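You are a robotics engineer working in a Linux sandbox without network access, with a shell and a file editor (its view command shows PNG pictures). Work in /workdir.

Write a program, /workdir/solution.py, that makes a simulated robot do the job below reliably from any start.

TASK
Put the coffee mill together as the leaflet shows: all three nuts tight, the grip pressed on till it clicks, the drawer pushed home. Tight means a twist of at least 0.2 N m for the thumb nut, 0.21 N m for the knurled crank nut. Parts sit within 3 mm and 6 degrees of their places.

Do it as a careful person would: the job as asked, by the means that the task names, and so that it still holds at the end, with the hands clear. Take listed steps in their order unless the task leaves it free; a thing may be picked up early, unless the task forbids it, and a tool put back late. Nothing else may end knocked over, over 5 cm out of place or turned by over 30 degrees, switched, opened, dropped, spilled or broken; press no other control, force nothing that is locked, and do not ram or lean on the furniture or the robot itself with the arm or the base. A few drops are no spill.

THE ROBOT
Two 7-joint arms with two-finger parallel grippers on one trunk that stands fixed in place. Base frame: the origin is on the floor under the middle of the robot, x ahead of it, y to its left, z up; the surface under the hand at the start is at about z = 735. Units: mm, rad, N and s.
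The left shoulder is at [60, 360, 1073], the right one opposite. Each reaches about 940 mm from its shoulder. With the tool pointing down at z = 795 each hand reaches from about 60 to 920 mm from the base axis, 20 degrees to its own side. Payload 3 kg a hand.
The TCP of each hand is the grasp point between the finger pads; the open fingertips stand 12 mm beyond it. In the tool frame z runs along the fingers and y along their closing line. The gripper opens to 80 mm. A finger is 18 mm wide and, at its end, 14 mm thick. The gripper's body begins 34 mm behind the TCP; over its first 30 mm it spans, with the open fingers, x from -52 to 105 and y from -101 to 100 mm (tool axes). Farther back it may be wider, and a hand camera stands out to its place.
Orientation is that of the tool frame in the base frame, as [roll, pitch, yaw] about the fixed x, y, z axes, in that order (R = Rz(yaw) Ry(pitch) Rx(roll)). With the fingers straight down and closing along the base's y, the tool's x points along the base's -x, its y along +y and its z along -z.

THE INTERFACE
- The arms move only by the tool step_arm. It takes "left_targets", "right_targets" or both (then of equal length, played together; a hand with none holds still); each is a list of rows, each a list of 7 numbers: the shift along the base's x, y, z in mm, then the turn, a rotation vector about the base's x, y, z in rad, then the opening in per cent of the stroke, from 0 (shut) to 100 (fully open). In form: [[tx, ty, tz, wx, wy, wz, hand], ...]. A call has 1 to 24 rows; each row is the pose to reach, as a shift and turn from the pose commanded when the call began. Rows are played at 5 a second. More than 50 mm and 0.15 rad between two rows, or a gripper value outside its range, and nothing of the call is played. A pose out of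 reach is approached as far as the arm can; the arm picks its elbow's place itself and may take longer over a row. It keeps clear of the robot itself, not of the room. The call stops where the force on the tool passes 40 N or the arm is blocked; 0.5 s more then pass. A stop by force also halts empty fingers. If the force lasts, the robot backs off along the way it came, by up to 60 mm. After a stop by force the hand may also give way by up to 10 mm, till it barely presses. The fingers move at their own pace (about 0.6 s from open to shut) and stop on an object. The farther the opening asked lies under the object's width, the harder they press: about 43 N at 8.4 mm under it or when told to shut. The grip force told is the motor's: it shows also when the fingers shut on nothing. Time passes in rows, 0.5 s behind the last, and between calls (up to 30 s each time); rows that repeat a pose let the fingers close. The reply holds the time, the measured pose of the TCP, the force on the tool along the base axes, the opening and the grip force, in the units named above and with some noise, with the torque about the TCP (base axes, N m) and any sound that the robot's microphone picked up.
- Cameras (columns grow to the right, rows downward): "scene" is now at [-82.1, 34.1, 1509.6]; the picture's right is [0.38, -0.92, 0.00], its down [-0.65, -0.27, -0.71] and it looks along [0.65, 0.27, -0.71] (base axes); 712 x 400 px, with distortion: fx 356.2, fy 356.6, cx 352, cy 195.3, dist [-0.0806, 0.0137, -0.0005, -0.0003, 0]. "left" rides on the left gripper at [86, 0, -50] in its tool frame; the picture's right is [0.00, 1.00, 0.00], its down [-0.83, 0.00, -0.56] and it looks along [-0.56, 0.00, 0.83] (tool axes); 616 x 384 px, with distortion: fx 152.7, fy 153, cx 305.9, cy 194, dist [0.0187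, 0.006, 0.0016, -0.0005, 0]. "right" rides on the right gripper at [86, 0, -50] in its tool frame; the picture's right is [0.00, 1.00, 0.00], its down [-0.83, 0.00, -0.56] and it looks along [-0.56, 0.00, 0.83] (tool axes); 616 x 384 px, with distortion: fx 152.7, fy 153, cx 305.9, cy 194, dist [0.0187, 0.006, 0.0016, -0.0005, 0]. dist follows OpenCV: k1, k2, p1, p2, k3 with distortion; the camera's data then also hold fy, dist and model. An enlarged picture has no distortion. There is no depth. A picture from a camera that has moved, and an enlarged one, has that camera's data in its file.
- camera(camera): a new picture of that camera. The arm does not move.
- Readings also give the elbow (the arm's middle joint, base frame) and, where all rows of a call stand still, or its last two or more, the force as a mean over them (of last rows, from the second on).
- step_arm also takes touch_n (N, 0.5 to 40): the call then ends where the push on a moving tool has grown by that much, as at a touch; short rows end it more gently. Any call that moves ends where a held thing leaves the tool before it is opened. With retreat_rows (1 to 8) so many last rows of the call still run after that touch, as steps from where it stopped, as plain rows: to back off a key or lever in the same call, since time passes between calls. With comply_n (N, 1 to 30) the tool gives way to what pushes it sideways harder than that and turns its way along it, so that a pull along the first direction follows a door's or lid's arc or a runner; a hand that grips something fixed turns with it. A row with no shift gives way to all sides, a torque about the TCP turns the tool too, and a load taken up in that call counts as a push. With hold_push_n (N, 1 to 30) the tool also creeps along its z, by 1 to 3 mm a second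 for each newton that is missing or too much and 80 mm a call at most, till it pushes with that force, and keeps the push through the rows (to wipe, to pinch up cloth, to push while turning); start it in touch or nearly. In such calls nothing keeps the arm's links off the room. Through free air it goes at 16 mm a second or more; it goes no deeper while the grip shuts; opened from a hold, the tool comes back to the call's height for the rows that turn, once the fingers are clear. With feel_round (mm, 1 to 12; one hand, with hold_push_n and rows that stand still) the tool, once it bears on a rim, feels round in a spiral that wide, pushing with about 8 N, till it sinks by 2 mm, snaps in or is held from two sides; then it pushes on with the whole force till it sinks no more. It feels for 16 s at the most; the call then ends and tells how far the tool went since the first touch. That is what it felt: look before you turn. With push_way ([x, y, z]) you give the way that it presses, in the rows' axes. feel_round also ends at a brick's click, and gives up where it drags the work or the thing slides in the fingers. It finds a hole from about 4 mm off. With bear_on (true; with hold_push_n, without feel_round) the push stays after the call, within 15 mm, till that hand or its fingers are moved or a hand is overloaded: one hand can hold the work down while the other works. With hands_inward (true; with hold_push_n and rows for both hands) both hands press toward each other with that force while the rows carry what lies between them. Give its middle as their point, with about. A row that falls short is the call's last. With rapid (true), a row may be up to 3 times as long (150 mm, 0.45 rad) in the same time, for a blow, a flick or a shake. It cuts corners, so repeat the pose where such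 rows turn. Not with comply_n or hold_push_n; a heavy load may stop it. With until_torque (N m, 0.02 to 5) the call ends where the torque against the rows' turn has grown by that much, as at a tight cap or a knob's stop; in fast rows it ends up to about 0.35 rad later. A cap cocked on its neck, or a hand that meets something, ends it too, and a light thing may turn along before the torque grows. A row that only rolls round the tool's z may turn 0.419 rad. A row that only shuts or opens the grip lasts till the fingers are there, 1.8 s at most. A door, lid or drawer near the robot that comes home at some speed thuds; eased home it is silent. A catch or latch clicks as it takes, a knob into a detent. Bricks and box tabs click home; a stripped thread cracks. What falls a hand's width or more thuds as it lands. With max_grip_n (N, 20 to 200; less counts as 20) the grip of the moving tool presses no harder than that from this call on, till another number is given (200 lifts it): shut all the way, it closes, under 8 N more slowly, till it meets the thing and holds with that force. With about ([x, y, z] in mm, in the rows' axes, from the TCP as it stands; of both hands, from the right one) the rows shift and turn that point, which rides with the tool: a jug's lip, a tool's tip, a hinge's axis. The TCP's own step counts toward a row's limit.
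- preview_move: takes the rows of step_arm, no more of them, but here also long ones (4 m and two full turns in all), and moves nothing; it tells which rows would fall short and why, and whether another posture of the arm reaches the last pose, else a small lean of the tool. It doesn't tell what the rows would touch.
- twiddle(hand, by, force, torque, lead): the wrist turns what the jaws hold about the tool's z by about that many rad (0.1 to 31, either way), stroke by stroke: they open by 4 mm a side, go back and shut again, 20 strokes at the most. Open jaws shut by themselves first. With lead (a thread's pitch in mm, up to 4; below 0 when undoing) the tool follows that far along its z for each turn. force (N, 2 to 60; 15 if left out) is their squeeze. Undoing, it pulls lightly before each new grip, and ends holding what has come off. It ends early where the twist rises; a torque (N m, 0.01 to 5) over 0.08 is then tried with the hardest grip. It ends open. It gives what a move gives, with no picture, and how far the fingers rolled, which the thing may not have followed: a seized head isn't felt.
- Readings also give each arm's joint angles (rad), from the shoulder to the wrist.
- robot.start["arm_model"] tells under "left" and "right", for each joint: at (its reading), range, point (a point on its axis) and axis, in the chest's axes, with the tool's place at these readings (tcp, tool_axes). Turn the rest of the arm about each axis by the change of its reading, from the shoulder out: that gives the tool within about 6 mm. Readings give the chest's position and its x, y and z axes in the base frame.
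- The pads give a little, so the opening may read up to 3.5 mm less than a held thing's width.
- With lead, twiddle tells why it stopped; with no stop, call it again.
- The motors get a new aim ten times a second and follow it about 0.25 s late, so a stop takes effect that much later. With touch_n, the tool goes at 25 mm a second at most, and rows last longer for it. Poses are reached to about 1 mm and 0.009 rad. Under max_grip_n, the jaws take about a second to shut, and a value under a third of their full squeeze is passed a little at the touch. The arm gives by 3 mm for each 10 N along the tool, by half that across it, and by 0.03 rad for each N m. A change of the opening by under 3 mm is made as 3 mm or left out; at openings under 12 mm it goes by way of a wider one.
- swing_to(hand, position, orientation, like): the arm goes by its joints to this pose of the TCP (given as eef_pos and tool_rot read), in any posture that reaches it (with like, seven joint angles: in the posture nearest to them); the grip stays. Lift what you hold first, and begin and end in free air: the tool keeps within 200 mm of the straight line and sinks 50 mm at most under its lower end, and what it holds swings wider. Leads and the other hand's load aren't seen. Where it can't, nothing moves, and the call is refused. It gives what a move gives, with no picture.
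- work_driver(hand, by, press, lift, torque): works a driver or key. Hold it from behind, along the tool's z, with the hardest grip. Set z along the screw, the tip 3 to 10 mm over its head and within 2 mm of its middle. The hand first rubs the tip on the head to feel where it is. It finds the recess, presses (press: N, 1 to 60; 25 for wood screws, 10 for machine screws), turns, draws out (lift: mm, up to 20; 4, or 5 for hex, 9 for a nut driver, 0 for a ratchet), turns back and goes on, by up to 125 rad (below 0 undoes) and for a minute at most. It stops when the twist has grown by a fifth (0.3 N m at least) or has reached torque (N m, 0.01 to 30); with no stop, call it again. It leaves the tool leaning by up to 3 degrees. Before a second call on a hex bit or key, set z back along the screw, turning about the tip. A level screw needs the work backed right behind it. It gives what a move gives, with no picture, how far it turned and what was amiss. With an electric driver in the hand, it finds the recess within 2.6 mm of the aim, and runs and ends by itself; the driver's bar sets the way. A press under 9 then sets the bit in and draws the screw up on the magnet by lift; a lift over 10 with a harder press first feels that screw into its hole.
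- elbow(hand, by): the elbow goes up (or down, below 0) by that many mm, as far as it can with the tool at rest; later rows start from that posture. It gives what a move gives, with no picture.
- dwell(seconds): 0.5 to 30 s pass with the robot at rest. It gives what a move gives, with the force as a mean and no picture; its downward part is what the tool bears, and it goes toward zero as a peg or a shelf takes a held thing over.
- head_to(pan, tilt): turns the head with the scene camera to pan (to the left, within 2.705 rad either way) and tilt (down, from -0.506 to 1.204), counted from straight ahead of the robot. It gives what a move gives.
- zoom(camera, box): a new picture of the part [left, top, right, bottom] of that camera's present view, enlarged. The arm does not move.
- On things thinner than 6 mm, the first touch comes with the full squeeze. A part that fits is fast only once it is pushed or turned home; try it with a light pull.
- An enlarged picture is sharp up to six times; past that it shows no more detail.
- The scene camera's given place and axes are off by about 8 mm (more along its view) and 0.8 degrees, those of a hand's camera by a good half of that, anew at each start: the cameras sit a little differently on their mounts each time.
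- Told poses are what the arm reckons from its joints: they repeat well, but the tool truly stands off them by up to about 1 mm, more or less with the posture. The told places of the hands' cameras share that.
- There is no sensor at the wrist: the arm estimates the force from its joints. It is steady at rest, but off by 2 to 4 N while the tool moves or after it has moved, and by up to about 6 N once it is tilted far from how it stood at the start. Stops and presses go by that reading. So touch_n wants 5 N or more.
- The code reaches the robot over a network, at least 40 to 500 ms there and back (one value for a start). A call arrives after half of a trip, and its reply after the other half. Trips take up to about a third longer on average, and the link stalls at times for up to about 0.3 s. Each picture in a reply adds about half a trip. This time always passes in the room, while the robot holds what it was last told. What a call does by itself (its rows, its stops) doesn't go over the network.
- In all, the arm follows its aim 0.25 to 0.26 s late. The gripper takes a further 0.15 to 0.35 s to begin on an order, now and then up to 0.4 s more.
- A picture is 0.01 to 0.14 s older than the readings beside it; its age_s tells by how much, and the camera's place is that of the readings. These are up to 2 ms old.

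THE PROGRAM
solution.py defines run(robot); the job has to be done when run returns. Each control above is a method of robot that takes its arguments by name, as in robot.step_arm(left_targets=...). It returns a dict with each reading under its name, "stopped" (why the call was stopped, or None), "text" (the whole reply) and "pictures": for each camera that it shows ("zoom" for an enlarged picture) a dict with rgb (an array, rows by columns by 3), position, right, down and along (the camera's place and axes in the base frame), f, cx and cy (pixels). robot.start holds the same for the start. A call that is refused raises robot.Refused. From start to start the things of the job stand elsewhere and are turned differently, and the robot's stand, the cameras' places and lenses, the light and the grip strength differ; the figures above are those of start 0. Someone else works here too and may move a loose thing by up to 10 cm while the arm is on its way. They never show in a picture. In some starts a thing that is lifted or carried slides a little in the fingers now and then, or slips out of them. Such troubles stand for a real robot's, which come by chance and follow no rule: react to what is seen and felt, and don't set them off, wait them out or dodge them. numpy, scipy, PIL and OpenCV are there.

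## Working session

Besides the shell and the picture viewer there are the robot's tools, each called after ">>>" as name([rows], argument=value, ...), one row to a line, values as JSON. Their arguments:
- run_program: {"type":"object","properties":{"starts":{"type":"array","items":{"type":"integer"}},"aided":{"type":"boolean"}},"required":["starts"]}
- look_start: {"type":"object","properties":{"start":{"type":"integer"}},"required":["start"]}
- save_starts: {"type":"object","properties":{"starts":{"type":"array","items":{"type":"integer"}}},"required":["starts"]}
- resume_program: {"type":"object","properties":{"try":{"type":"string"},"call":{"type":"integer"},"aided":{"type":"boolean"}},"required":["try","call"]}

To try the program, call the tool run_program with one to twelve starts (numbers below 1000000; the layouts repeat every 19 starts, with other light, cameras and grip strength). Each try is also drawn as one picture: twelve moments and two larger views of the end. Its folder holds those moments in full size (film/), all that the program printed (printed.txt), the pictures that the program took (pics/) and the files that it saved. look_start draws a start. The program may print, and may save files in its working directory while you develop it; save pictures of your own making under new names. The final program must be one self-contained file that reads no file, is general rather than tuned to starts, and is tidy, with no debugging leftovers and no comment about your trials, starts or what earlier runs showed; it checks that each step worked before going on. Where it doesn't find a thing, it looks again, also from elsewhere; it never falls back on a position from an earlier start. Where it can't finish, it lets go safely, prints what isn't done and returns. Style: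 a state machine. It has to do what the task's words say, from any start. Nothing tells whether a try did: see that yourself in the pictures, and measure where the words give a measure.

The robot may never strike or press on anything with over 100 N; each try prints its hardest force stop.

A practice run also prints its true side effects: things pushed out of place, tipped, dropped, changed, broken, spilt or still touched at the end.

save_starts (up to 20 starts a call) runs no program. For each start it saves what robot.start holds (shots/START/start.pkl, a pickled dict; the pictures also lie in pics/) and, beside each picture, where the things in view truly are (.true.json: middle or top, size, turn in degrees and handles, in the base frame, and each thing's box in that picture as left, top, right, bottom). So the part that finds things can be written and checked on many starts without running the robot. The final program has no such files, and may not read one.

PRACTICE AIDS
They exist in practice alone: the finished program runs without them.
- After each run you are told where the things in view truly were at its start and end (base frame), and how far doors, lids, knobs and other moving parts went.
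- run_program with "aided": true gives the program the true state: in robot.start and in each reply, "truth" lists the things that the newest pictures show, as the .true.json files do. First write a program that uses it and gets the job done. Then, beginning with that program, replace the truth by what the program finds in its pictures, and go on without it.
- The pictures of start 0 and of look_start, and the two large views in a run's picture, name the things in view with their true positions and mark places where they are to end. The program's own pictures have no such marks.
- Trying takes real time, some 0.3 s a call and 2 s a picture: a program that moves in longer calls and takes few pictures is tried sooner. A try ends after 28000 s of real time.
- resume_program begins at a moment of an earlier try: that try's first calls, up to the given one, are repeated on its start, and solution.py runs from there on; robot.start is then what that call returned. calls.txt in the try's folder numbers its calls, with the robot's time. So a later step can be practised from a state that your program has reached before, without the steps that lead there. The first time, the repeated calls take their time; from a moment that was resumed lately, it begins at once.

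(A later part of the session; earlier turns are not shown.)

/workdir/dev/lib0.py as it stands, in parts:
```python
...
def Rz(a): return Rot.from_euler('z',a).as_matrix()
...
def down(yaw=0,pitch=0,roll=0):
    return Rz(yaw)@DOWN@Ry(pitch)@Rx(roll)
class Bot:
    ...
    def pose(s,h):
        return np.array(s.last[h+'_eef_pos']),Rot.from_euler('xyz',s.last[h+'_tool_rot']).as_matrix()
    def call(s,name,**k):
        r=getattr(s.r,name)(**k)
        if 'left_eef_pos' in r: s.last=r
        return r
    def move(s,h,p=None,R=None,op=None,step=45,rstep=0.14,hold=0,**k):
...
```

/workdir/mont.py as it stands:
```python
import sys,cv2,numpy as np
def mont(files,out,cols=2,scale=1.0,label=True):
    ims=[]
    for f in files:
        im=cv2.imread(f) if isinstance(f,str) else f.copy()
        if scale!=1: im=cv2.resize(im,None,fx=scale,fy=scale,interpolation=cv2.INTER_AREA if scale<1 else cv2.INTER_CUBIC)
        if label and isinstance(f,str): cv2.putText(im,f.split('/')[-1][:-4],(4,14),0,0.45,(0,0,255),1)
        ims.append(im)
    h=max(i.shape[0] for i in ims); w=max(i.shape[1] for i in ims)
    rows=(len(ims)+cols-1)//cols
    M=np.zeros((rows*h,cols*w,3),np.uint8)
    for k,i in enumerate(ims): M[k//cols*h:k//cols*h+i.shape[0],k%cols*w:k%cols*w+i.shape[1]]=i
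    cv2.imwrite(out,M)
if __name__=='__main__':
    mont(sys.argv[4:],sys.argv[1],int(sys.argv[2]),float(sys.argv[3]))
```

View /tmp/a.png

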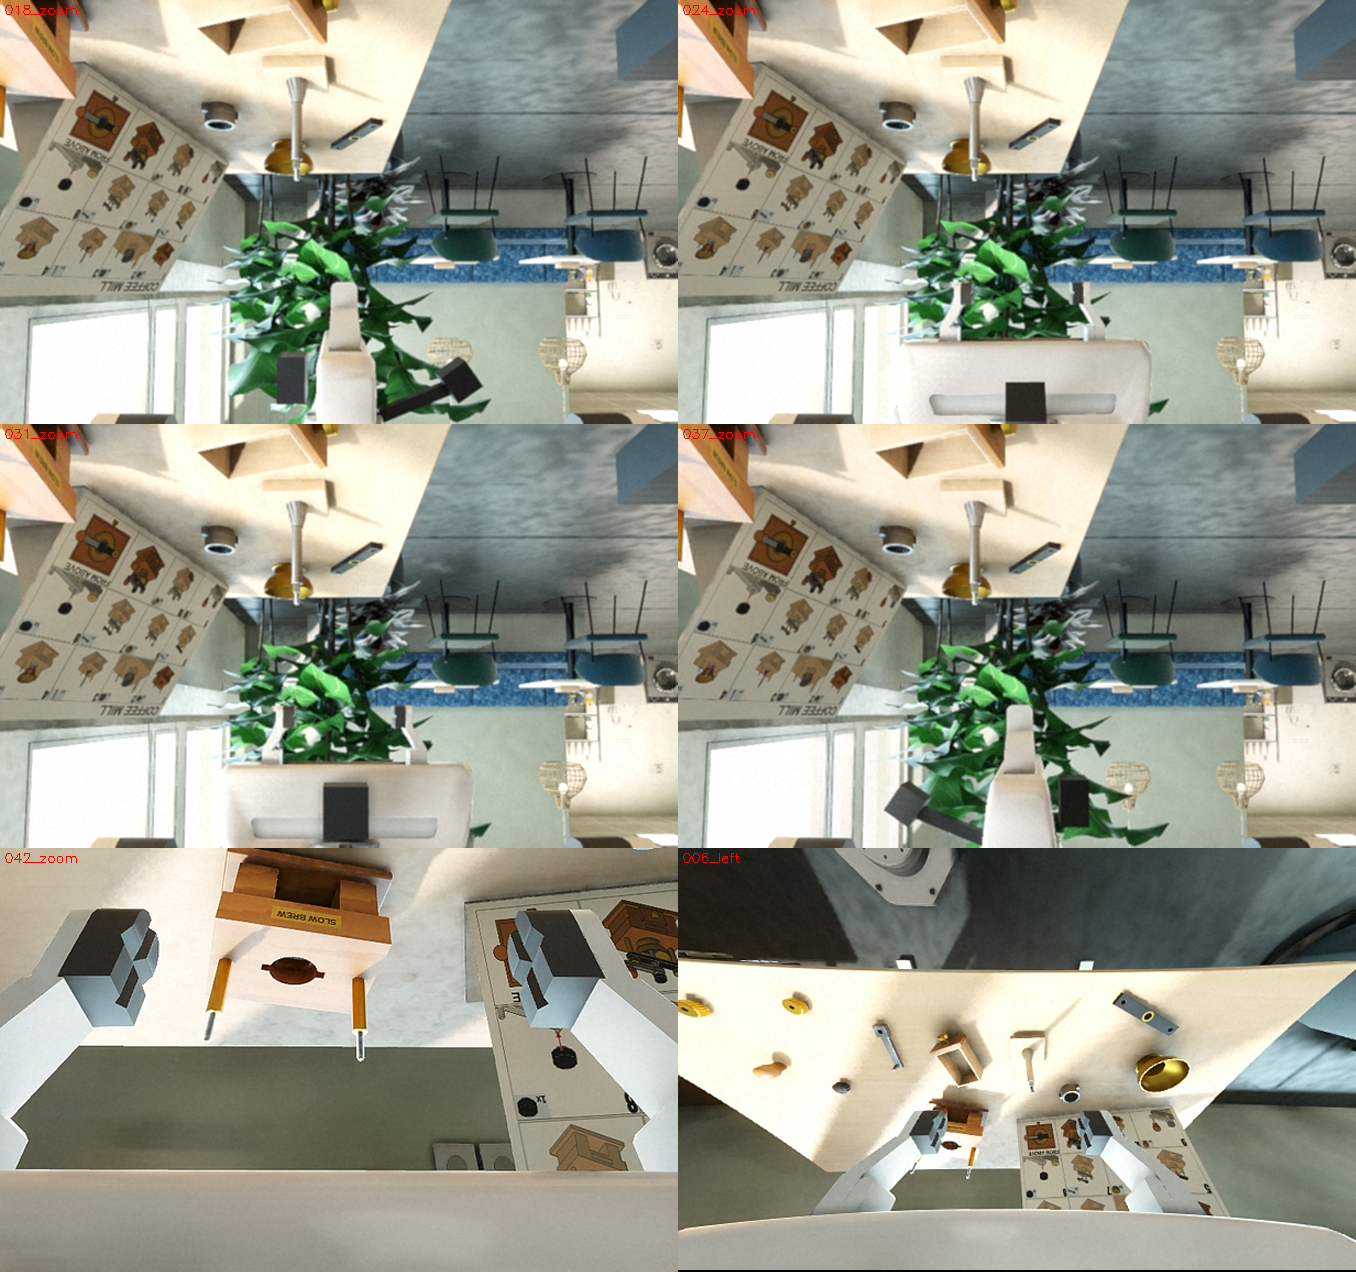

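```bash
cd /workdir; cat > dev/geo.py <<'E'
import numpy as np, json, cv2
from scipy.spatial.transform import Rotation as Rot
def load(path):
    d=json.load(open(path[:-4]+'.json')); d={k:(np.array(v) if isinstance(v,list) else v) for k,v in d.items()}
    d['rgb']=cv2.imread(path)[...,::-1].copy(); return d
def Rc(p): 
    R=np.array([p['right'],p['down'],p['along']]).T
    u,_,v=np.linalg.svd(R); return u@v
def ray(p,u,v):
    K=np.array([[p['f'],0,p['cx']],[0,p.get('fy',p['f']),p['cy']],[0,0,1]])
    x=cv2.undistortPoints(np.array([[[u,v]]],float),K,p.get('dist',np.zeros(5)))[0,0]
    return Rc(p)@np.array([x[0],x[1],1])
def back(p,u,v,z):
    r=ray(p,u,v); return p['position']+r*(z-p['position'][2])/r[2]
def backplane(p,u,v,q,n):
    r=ray(p,u,v); return p['position']+r*((np.array(q)-p['position'])@n)/(r@n)
E
python3 - <<'E'
import sys; sys.path.insert(0,'dev')
from geo import *
import pickle
p=load('runs/002_start1/pics/001_zoom.png')
for uv in [(165,305),(510,372),(552,275)]: print(back(p,*uv,735))
a=back(p,165,305,735);b=back(p,510,372,735)
print(np.linalg.norm(a-b))
for z in (900,950,1000,1020): print(z,back(p,173,20,z),back(p,552,73,z),np.linalg.norm(back(p,173,20,z)-back(p,552,73,z)))
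# gripper side view
p=load('runs/003_start1/pics/018_zoom.png')
for uv in [(279,352),(305,352),(305,403),(279,403),(322,347),(370,347),(375,420),(344,282),(331,300),(357,300),(462,356),(483,381),(457,404),(438,372),(380,410),(385,420)]:
    print(uv,(backplane(p,uv[0]/1.1,uv[1]/1.1,[500,330-12,0],np.array([0,1,0]))-[500.6,330,1000.7]).round(1))
for s in range(19):
    st=pickle.load(open(f'shots/{s}/start.pkl','rb'))
    o=[]
    for h in ['left','right']:
        R=Rot.from_euler('xyz',st[h+'_tool_rot']).as_matrix(); c=st['pictures'][h]
        o+=[(R.T@(c['position']-st[h+'_eef_pos'])).round(1),(R.T@c['along']).round(3),c['f'],c['cx'],c['cy'],c['rgb'].shape[:2]]
    print(s,*o,st['pictures']['scene']['f'],st['pictures']['scene']['rgb'].shape)
E
```

```text
[710.56353325 874.02229367 735.        ]
[771.25120025 459.6263894  735.        ]
[956.38448002 493.34198074 735.        ]
418.81613913618156
900 [1033.78710161 1056.80881276  900.        ] [1105.76007545  564.27215529  900.        ] 497.76748378550843
950 [940.77108721 972.15059309 950.        ] [1006.7751629   520.46122849  950.        ] 456.4863854453602
1000 [ 847.75507281  887.49237342 1000.        ] [ 907.79025036  476.6503017  1000.        ] 415.2052871052119
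1020 [ 810.54866705  853.62908555 1020.        ] [ 868.19628534  459.12593098 1020.        ] 398.69284776915265
(279, 352) [ 45.2 -12.   43.2]
(305, 352) [ 24.7 -12.   43.3]
(305, 403) [ 24.6 -12.   82.6]
(279, 403) [ 44.9 -12.   82.5]
(322, 347) [ 11.3 -12.   39.4]
(370, 347) [-26.6 -12.   39.5]
(375, 420) [-30.  -12.   95.8]
(344, 282) [ -6.3 -12.  -11.7]
(331, 300) [  4.1 -12.    2.5]
(357, 300) [-16.6 -12.    2.6]
(462, 356) [-99.  -12.   46.8]
(483, 381) [-115.   -12.    66.2]
(457, 404) [-94.2 -12.   83.8]
(438, 372) [-79.9 -12.   59.1]
(380, 410) [-34.  -12.   88.2]
(385, 420) [-37.8 -12.   95.8]
0 [ 85.7   0.3 -50.6] [-0.562 -0.002  0.827] 152.7 305.9 194.0 (384, 616) [ 86.2  -0.3 -50.8] [-0.563 -0.003  0.826] 152.7 305.9 194.0 (384, 616) 356.2 (400, 712, 3)
1 [ 86.9   0.1 -50.7] [-0.563  0.     0.826] 152.7 305.9 194.0 (384, 616) [ 86.    0.1 -50.8] [-0.563  0.     0.826] 152.7 305.9 194.0 (384, 616) 334.0 (400, 712, 3)
2 [ 86.5   0.5 -50.6] [-0.563 -0.001  0.827] 152.7 305.9 194.0 (384, 616) [ 84.6   0.1 -48.7] [-0.563 -0.     0.827] 152.7 305.9 194.0 (384, 616) 318.3 (400, 712, 3)
3 [ 86.7  -0.3 -50.9] [-0.562  0.     0.827] 152.7 305.9 194.0 (384, 616) [ 86.3   0.4 -50.6] [-0.562  0.002  0.827] 152.7 305.9 194.0 (384, 616) 296.0 (400, 712, 3)
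4 [ 85.9  -0.9 -50.9] [-0.562  0.001  0.827] 152.7 305.9 194.0 (384, 616) [ 86.5   0.2 -50.9] [-0.562  0.     0.827] 152.7 305.9 194.0 (384, 616) 283.0 (400, 712, 3)
5 [ 86.7  -0.5 -50.9] [-0.563  0.     0.826] 152.7 305.9 194.0 (384, 616) [ 86.6   0.2 -50.8] [-0.564  0.001  0.826] 152.7 305.9 194.0 (384, 616) 339.4 (400, 712, 3)
6 [ 86.6   0.4 -50.8] [-0.563 -0.     0.826] 152.7 305.9 194.0 (384, 616) [ 85.8   0.2 -51. ] [-0.563 -0.     0.827] 152.7 305.9 194.0 (384, 616) 324.0 (400, 712, 3)
7 [ 85.6  -0.5 -50.7] [-0.562 -0.     0.827] 152.7 305.9 194.0 (384, 616) [ 86.8  -0.  -50.9] [-0.563 -0.001  0.827] 152.7 305.9 194.0 (384, 616) 300.8 (400, 712, 3)
8 [ 86.9   0.3 -50.7] [-0.563 -0.001  0.827] 152.7 305.9 194.0 (384, 616) [ 85.8   0.2 -50.6] [-0.564 -0.002  0.826] 152.7 305.9 194.0 (384, 616) 280.2 (400, 712, 3)
9 [ 86.3  -0.8 -50.7] [-0.562  0.     0.827] 152.7 305.9 194.0 (384, 616) [ 86.4   0.1 -51. ] [-0.562 -0.     0.827] 152.7 305.9 194.0 (384, 616) 322.2 (400, 712, 3)
10 [ 85.8  -0.4 -50.6] [-0.564 -0.001  0.826] 152.7 305.9 194.0 (384, 616) [ 86.2  -0.  -50.7] [-0.564 -0.002  0.826] 152.7 305.9 194.0 (384, 616) 319.2 (400, 712, 3)
11 [ 85.9   0.8 -50.5] [-0.563  0.001  0.827] 152.7 305.9 194.0 (384, 616) [ 86.2  -0.5 -50.4] [-0.563  0.001  0.827] 152.7 305.9 194.0 (384, 616) 289.5 (400, 712, 3)
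12 [ 86.5   0.5 -50.5] [-0.563  0.     0.827] 152.7 305.9 194.0 (384, 616) [ 85.8   0.1 -50.8] [-0.562 -0.     0.827] 152.7 305.9 194.0 (384, 616) 364.7 (400, 712, 3)
13 [ 86.4  -0.7 -50.6] [-0.562  0.001  0.827] 152.7 305.9 194.0 (384, 616) [ 86.4   0.3 -50.6] [-0.563  0.001  0.826] 152.7 305.9 194.0 (384, 616) 343.0 (400, 712, 3)
14 [ 85.9  -0.7 -50.9] [-0.564 -0.     0.826] 152.7 305.9 194.0 (384, 616) [ 86.6  -0.1 -50.5] [-0.563  0.001  0.826] 152.7 305.9 194.0 (384, 616) 299.5 (400, 712, 3)
15 [ 85.8   1.  -51. ] [-0.562 -0.003  0.827] 152.7 305.9 194.0 (384, 616) [ 85.8  -0.4 -50.9] [-0.563 -0.001  0.827] 152.7 305.9 194.0 (384, 616) 340.1 (400, 712, 3)
16 [ 86.7   0.1 -50.4] [-0.562  0.001  0.827] 152.7 305.9 194.0 (384, 616) [ 86.2  -0.1 -50.6] [-0.562  0.002  0.827] 152.7 305.9 194.0 (384, 616) 307.3 (400, 712, 3)
17 [ 87.1  -0.5 -50.5] [-0.562  0.     0.827] 152.7 305.9 194.0 (384, 616) [ 86.3  -0.1 -50.7] [-0.561 -0.     0.828] 152.7 305.9 194.0 (384, 616) 313.9 (400, 712, 3)
18 [ 85.4   0.2 -50.8] [-0.563  0.002  0.827] 152.7 305.9 194.0 (384, 616) [ 86.4  -0.2 -50.6] [-0.564  0.001  0.826] 152.7 305.9 194.0 (384, 616) 328.0 (400, 712, 3)
```

```bash
cd /workdir; cat >> dev/lib0.py <<'E'
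CAM=np.array([86,0,-50.6])
def project(p,P):
    R=np.array([p['right'],p['down'],p['along']]); x=(np.atleast_2d(P)-p['position'])@R.T
    x=x[:,:2]/x[:,2:]; d=p.get('dist',np.zeros(5)); r2=(x**2).sum(1,keepdims=True)
    x=x*(1+d[0]*r2+d[1]*r2**2)
    return x*[p['f'],p.get('fy',p['f'])]+[p['cx'],p['cy']]
def handcam(b,h):
    p,R=b.pose(h); c=dict(b.r.start['pictures'][h]); c.pop('rgb')
    c.update(position=p+R@CAM,right=R@[0,1,0],down=R@[-.8265,0,-.563],along=R@[-.563,0,.8265]); return c
def zoom_on(b,h,P,rad,tag='',cam=None):
    c=handcam(b,h) if cam is None else cam
    P=np.array(P,float); uv=project(c,P)[0]; d=(P-c['position'])@c['along']
    hh=max(32,c['f']*rad/d); hw=hh*616/384
    r=b.call('zoom',camera=h,box=[float(x) for x in (uv[0]-hw,uv[1]-hh,uv[0]+hw,uv[1]+hh)])
    p=dict(r['pictures']['zoom']); p['tag']=tag; p['last']={k:v for k,v in b.last.items() if k not in('pictures','truth','arm_model')}; p['hand']=h; p['truth']=r.get('truth')
    b.log.append(p); return p
E
cat > dev/e2.py <<'E'
def run(robot):
    b=Bot(robot); h='left'
    T={t['name']:t for t in robot.start['truth']}
    b.move('right',[400,-300,1100])
    b.move(h,[400,600,1000],down(0))
    def fingers(tag):
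        p,R=b.pose(h); w=b.last[h+'_grip_width']/2
        for s in (-1,1): zoom_on(b,h,p+R@[0,s*(w+5),-2],20,tag)
    def views(name,P,rad,lst):
        for yaw,off,z in lst:
            R=down(yaw); cam=np.array([P[0],P[1],z+50.6])+Rz(yaw)@[-off,0,0]
            b.move(h,cam-R@CAM,R); b.call('dwell',seconds=0.5)
            zoom_on(b,h,P,rad,name)
    views('hopper',[588,759,760],55,[(0,0,860),(0,110,810),(-1.2,140,810)])
    views('bridge',[473,698,740],55,[(0,0,800),(-.45,80,800)])
    fingers('f80')
    b.move(h,op=30,hold=5); fingers('f24')
    b.move(h,op=0,hold=5); fingers('f0')
    b.move(h,op=100,hold=5)
    b.move(h,[520,620,900])
    views('ring',[669,590,750],32,[(-1.3,0,880),(-1.3,120,860)])
    b.move(h,[500,620,920],down(0))
    views('spindle',[551,479,805],75,[(0,200,860)])
    zoom_on(b,h,[551,479,855],20,'spindle');zoom_on(b,h,[551,479,760],20,'spindle')
    views('spindle',[551,479,855],20,[(0,130,890),(0,0,900),(0.8,100,900)])
    views('drawer',[561,332,755],70,[(0,0,900),(0,130,900),(1.2,130,900),(-1.2,130,900)])
    b.move(h,None,down(0))
    views('crank',[544,190,745],60,[(0,0,830),(1.3,110,800),(0,100,800)])
    views('thumb',[460,69,742],20,[(0,0,790),(0,100,780)])
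    b.move(h,[500,50,850])
    views('knurl',[652,36,745],20,[(0,0,790),(0,120,790)])
    views('grip',[594,-65,752],20,[(0,0,800),(0,130,790)])
    b.move(h,[600,100,950])
    views('case',[788,288,800],100,[(0,250,900),(0,100,930),(0,30,930),(1.3,150,930),(-1.5,0,930)])
    zoom_on(b,h,[788,288,800],30,'case')
    pickle.dump(b.log,open('log.pkl','wb'))
    for i,p in enumerate(b.log):
        cv2.imwrite(f'v{i:02d}_{p["tag"]}.png',p['rgb'][...,::-1])
        l=p['last'];R=Rot.from_euler('xyz',l[h+'_tool_rot']).as_matrix()
        print(i,p['tag'],(R.T@(p['position']-l[h+'_eef_pos'])).round(1),(R.T@p['along']).round(4),p['f'])
E
cat dev/lib0.py dev/e2.py > solution.py
```

```text
(no output)
```

>>> run_program(starts=[1], aided=true)

```text
start 1: the program crashed; ended at 20 s after 14 calls; force stops 0; side effects: none; picture: runs/004_start1/film.png
truly, at the start (base frame, mm): coffee mill case middle [788.0, 288.0, 808.0], turned -103.0 degrees; ring burr middle [669.0, 590.0, 748.0], turned -47.0 degrees; burr spindle middle [551.0, 479.0, 804.0], turned -87.0 degrees; brass mill hopper middle [588.0, 759.0, 757.0], turned -167.0 degrees; bearing bridge middle [473.0, 698.0, 740.0], turned 64.0 degrees; mill crank middle [544.0, 190.0, 748.0], turned 0.0 degrees; wooden mill drawer middle [561.0, 332.0, 754.0], turned -71.0 degrees; thumb nut middle [460.0, 69.0, 742.0], turned -16.0 degrees; thumb nut middle [469.0, -88.0, 742.0], turned 136.0 degrees; knurled crank nut middle [652.0, 36.0, 745.0], turned 165.0 degrees; crank grip middle [594.0, -65.0, 752.0], turned -109.0 degrees; table up button middle [395.0, -60.0, 692.0], slid to -0.0 (shut 0.0, open 2.0); table down button middle [395.0, -103.0, 692.0], slid to -0.0 (shut 0.0,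 open 2.0)
truly, at the end (base frame, mm): coffee mill case middle [788.0, 288.0, 808.0], turned -103.0 degrees; ring burr middle [669.0, 590.0, 748.0], turned -47.0 degrees; burr spindle middle [551.0, 479.0, 804.0], turned -87.0 degrees; brass mill hopper middle [588.0, 759.0, 757.0], turned -167.0 degrees; bearing bridge middle [473.0, 698.0, 740.0], turned 64.0 degrees; mill crank middle [544.0, 190.0, 748.0], turned 0.0 degrees; wooden mill drawer middle [561.0, 332.0, 754.0], turned -71.0 degrees; thumb nut middle [460.0, 69.0, 742.0], turned -16.0 degrees; thumb nut middle [469.0, -88.0, 742.0], turned 136.0 degrees; knurled crank nut middle [652.0, 36.0, 745.0], turned 165.0 degrees; crank grip middle [594.0, -65.0, 752.0], turned -109.0 degrees; spindle block middle [551.0, 479.0, 742.0], turned -87.0 degrees; coffee mill leaflet middle [848.0, 680.0, 868.0], turned -81.0 degrees; sit-stand table top middle [746.0, 345.0, 688.0], slid to -0.0 (shut 0.0, open 400.0)
truly, parts that move: table up button slides from 0 (shut) to 2 (open) mm: -0 at the start, -0 to -0 on the way, -0 at the end; table down button slides from 0 (shut) to 2 (open) mm: -0 at the start, -0 to -0 on the way, -0 at the end; sit-stand table top slides from 0 (shut) to 400 (open) mm: -0 at the start, -0 to -0 on the way, -0 at the end
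Traceback (most recent call last):
  File "solution.py", line 69, in run
    views('bridge',[473,698,740],55,[(0,0,800),(-.45,80,800)])
    ~~~~~^^^^^^^^^^^^^^^^^^^^^^^^^^^^^^^^^^^^^^^^^^^^^^^^^^^^^
  File "solution.py", line 67, in views
    zoom_on(b,h,P,rad,name)
    ~~~~~~~^^^^^^^^^^^^^^^^
  File "solution.py", line 52, in zoom_on
    r=b.call('zoom',camera=h,box=[float(x) for x in (uv[0]-hw,uv[1]-hh,uv[0]+hw,uv[1]+hh)])
  File "solution.py", line 18, in call
    r=getattr(s.r,name)(**k)
Refused: -4.397049386488732 is not a number from 0 to 384
```

```bash
cd /workdir; cd runs/004*; cat printed.txt | cut -c1-200; python3 /workdir/mont.py /tmp/a.png 3 1 v0*.png v10* v11*;  python3 /workdir/mont.py /tmp/b.png 3 1 v1[2-9]*.png v2[0-3]*; python3 /workdir/mont.py /tmp/c.png 3 1 v2[4-9]*.png v3*
```

```text
Traceback (most recent call last):
  File "solution.py", line 69, in run
    views('bridge',[473,698,740],55,[(0,0,800),(-.45,80,800)])
    ~~~~~^^^^^^^^^^^^^^^^^^^^^^^^^^^^^^^^^^^^^^^^^^^^^^^^^^^^^
  File "solution.py", line 67, in views
    zoom_on(b,h,P,rad,name)
    ~~~~~~~^^^^^^^^^^^^^^^^
  File "solution.py", line 52, in zoom_on
    r=b.call('zoom',camera=h,box=[float(x) for x in (uv[0]-hw,uv[1]-hh,uv[0]+hw,uv[1]+hh)])
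  File "solution.py", line 18, in call
    r=getattr(s.r,name)(**k)
Refused: -4.397049386488732 is not a number from 0 to 384[ WARN:0@0.006] global loadsave.cpp:275 findDecoder imread_('v0*.png'): can't open/read file: check file path/integrity
[ WARN:0@0.006] global loadsave.cpp:275 findDecoder imread_('v10*'): can't open/read file: check file path/integrity
[ WARN:0@0.006] global loadsave.cpp:275 findDecoder imread_('v11*'): can't open/read file: check file path/integrity
Traceback (most recent call last):
  File "/workdir/mont.py", line 15, in <module>
    mont(sys.argv[4:],sys.argv[1],int(sys.argv[2]),float(sys.argv[3]))
    ~~~~^^^^^^^^^^^^^^^^^^^^^^^^^^^^^^^^^^^^^^^^^^^^^^^^^^^^^^^^^^^^^^
  File "/workdir/mont.py", line 9, in mont
    h=max(i.shape[0] for i in ims); w=max(i.shape[1] for i in ims)
  File "/workdir/mont.py", line 9, in <genexpr>
    h=max(i.shape[0] for i in ims); w=max(i.shape[1] for i in ims)
          ^^^^^^^
AttributeError: 'NoneType' object has no attribute 'shape'
[ WARN:0@0.005] global loadsave.cpp:275 findDecoder imread_('v1[2-9]*.png'): can't open/read file: check file path/integrity
[ WARN:0@0.005] global loadsave.cpp:275 findDecoder imread_('v2[0-3]*'): can't open/read file: check file path/integrity
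Traceback (most recent call last):
  File "/workdir/mont.py", line 15, in <module>
    mont(sys.argv[4:],sys.argv[1],int(sys.argv[2]),float(sys.argv[3]))
    ~~~~^^^^^^^^^^^^^^^^^^^^^^^^^^^^^^^^^^^^^^^^^^^^^^^^^^^^^^^^^^^^^^
  File "/workdir/mont.py", line 9, in mont
    h=max(i.shape[0] for i in ims); w=max(i.shape[1] for i in ims)
  File "/workdir/mont.py", line 9, in <genexpr>
    h=max(i.shape[0] for i in ims); w=max(i.shape[1] for i in ims)
          ^^^^^^^
AttributeError: 'NoneType' object has no attribute 'shape'
[ WARN:0@0.005] global loadsave.cpp:275 findDecoder imread_('v2[4-9]*.png'): can't open/read file: check file path/integrity
[ WARN:0@0.005] global loadsave.cpp:275 findDecoder imread_('v3*'): can't open/read file: check file path/integrity
Traceback (most recent call last):
  File "/workdir/mont.py", line 15, in <module>
    mont(sys.argv[4:],sys.argv[1],int(sys.argv[2]),float(sys.argv[3]))
    ~~~~^^^^^^^^^^^^^^^^^^^^^^^^^^^^^^^^^^^^^^^^^^^^^^^^^^^^^^^^^^^^^^
  File "/workdir/mont.py", line 9, in mont
    h=max(i.shape[0] for i in ims); w=max(i.shape[1] for i in ims)
  File "/workdir/mont.py", line 9, in <genexpr>
    h=max(i.shape[0] for i in ims); w=max(i.shape[1] for i in ims)
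          ^^^^^^^
AttributeError: 'NoneType' object has no attribute 'shape'
```

```bash
cd /workdir; python3 - <<'E'
s=open('dev/lib0.py').read()
s=s.replace("hh=max(32,c['f']*rad/d); hw=hh*616/384\n","hh=min(190,max(32,c['f']*rad/d)); hw=hh*616/384\n    uv=np.clip(uv,[hw+.01,hh+.01],[615.99-hw,383.99-hh])\n")
open('dev/lib0.py','w').write(s)
E
cat dev/lib0.py dev/e2.py > solution.py
```

```text
(no output)
```

>>> run_program(starts=[1], aided=true)

```text
start 1: the program ran to its end; ended at 122 s after 106 calls; force stops 0; side effects: none; picture: runs/005_start1/film.png
truly, at the start (base frame, mm): coffee mill case middle [788.0, 288.0, 808.0], turned -103.0 degrees; ring burr middle [669.0, 590.0, 748.0], turned -47.0 degrees; burr spindle middle [551.0, 479.0, 804.0], turned -87.0 degrees; brass mill hopper middle [588.0, 759.0, 757.0], turned -167.0 degrees; bearing bridge middle [473.0, 698.0, 740.0], turned 64.0 degrees; mill crank middle [544.0, 190.0, 748.0], turned 0.0 degrees; wooden mill drawer middle [561.0, 332.0, 754.0], turned -71.0 degrees; thumb nut middle [460.0, 69.0, 742.0], turned -16.0 degrees; thumb nut middle [469.0, -88.0, 742.0], turned 136.0 degrees; knurled crank nut middle [652.0, 36.0, 745.0], turned 165.0 degrees; crank grip middle [594.0, -65.0, 752.0], turned -109.0 degrees; table up button middle [395.0, -60.0, 692.0], slid to -0.0 (shut 0.0, open 2.0); table down button middle [395.0, -103.0, 692.0], slid to -0.0 (shut 0.0, open 2.0)
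truly, at the end (base frame, mm): coffee mill case middle [788.0, 288.0, 808.0], turned -103.0 degrees; ring burr middle [669.0, 590.0, 748.0], turned -47.0 degrees; burr spindle middle [551.0, 479.0, 804.0], turned -87.0 degrees; brass mill hopper middle [588.0, 759.0, 757.0], turned -167.0 degrees; bearing bridge middle [473.0, 698.0, 740.0], turned 64.0 degrees; mill crank middle [544.0, 190.0, 748.0], turned 0.0 degrees; wooden mill drawer middle [561.0, 332.0, 754.0], turned -71.0 degrees; thumb nut middle [460.0, 69.0, 742.0], turned -16.0 degrees; thumb nut middle [469.0, -88.0, 742.0], turned 136.0 degrees; knurled crank nut middle [652.0, 36.0, 745.0], turned 165.0 degrees; crank grip middle [594.0, -65.0, 752.0], turned -109.0 degrees; sit-stand table top middle [746.0, 345.0, 688.0], slid to -0.0 (shut 0.0, open 400.0); spindle block middle [551.0, 479.0, 742.0], turned -87.0 degrees
truly, parts that move: table up button slides from 0 (shut) to 2 (open) mm: -0 at the start, -0 to -0 on the way, -0 at the end; table down button slides from 0 (shut) to 2 (open) mm: -0 at the start, -0 to -0 on the way, -0 at the end; sit-stand table top slides from 0 (shut) to 400 (open) mm: -0 at the start, -0 to -0 on the way, -0 at the end
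0 hopper [ 86.8   0.2 -50.9] [-0.5619  0.0017  0.8271] 440.8
1 hopper [ 86.8   0.5 -50.7] [-0.5636  0.0016  0.8261] 508.8
2 hopper [ 86.6  -0.5 -50.9] [-0.5613  0.0012  0.8276] 566.2
3 bridge [ 86.7   0.6 -50.9] [-5.634e-01  1.000e-04  8.262e-01] 326.2
4 bridge [ 87.    0.  -50.6] [-0.5626  0.0017  0.8267] 481.1
5 f80 [ 87.1  -0.  -50.6] [-0.5626  0.0017  0.8267] 863.2
6 f80 [ 87.    0.  -50.6] [-0.5626  0.0017  0.8267] 864.2
7 f24 [ 87.1   0.1 -50.6] [-0.5626  0.0017  0.8267] 857.6
8 f24 [ 87.1   0.1 -50.6] [-0.5626  0.0017  0.8267] 856.4
9 f0 [ 87.1  -0.  -50.5] [-0.5626  0.0017  0.8267] 855.1
10 f0 [ 87.1  -0.  -50.5] [-0.5626  0.0017  0.8267] 854.5
11 ring [ 86.9  -0.6 -50.7] [-0.561   0.0011  0.8278] 890.2
12 ring [ 86.6  -0.3 -50.8] [-5.609e-01  5.000e-04  8.279e-01] 918.9
13 spindle [ 87.3   0.5 -50.5] [-5.636e-01  3.000e-04  8.261e-01] 516.7
14 spindle [ 87.3   0.5 -50.5] [-5.637e-01  3.000e-04  8.261e-01] 929.0
15 spindle [ 87.3   0.5 -50.6] [-5.637e-01  3.000e-04  8.260e-01] 918.9
16 spindle [ 86.8   0.5 -50.6] [-5.634e-01  1.000e-04  8.261e-01] 919.7
17 spindle [ 87.1   0.4 -50.8] [-5.623e-01  4.000e-04  8.269e-01] 755.6
18 spindle [ 86.4   0.8 -50.8] [-5.640e-01 -3.000e-04  8.258e-01] 918.9
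19 drawer [ 87.    0.4 -50.9] [-5.641e-01  7.000e-04  8.257e-01] 448.6
20 drawer [ 86.6   0.4 -50.9] [-5.622e-01  3.000e-04  8.270e-01] 647.8
21 drawer [ 85.9   0.9 -50.9] [-0.5632 -0.0017  0.8263] 648.2
22 drawer [ 86.7  -0.4 -50.4] [-5.626e-01  2.000e-04  8.268e-01] 646.8
23 crank [ 87.    0.4 -50.7] [-5.633e-01 -6.000e-04  8.262e-01] 365.2
24 crank [ 86.    0.8 -50.8] [-0.5629 -0.001   0.8264] 481.7
25 crank [ 86.8   0.4 -51. ] [-5.621e-01  8.000e-04  8.271e-01] 464.9
26 thumb [ 87.1   0.4 -50.9] [-0.5633  0.001   0.8263] 791.7
27 thumb [ 86.9   0.4 -50.9] [-5.633e-01  2.000e-04  8.263e-01] 919.7
28 knurl [ 87.    0.7 -50.8] [-5.637e-01 -2.000e-04  8.260e-01] 759.5
29 knurl [ 86.9   0.8 -51. ] [-5.636e-01  7.000e-04  8.260e-01] 918.2
30 grip [ 86.8   0.2 -50.6] [-0.5632  0.0012  0.8263] 786.4
31 grip [ 87.1   0.5 -50.9] [-5.623e-01  1.000e-04  8.269e-01] 918.9
32 case [ 86.8   0.4 -50.4] [-0.5631  0.0015  0.8265] 511.8
33 case [ 86.9   0.3 -50.8] [-5.631e-01  2.000e-04  8.264e-01] 398.9
34 case [ 86.8   0.4 -50.7] [-5.631e-01  4.000e-04  8.264e-01] 326.3
35 case [ 86.    0.9 -50.6] [-0.5633 -0.0011  0.8262] 454.5
36 case [ 86.6  -0.5 -51. ] [-5.620e-01 -4.000e-04  8.272e-01] 294.8
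37 case [ 86.7  -0.5 -51. ] [-5.620e-01 -4.000e-04  8.272e-01] 921.0
```

```bash
cd /workdir; cd runs/005*; python3 /workdir/mont.py /tmp/a.png 3 1 v0*.png v10* v11*;  python3 /workdir/mont.py /tmp/b.png 3 1 v1[2-9]*.png v2[0-3]*; python3 /workdir/mont.py /tmp/c.png 3 1 v2[4-9]*.png v3*
```

```text
(no output)
```

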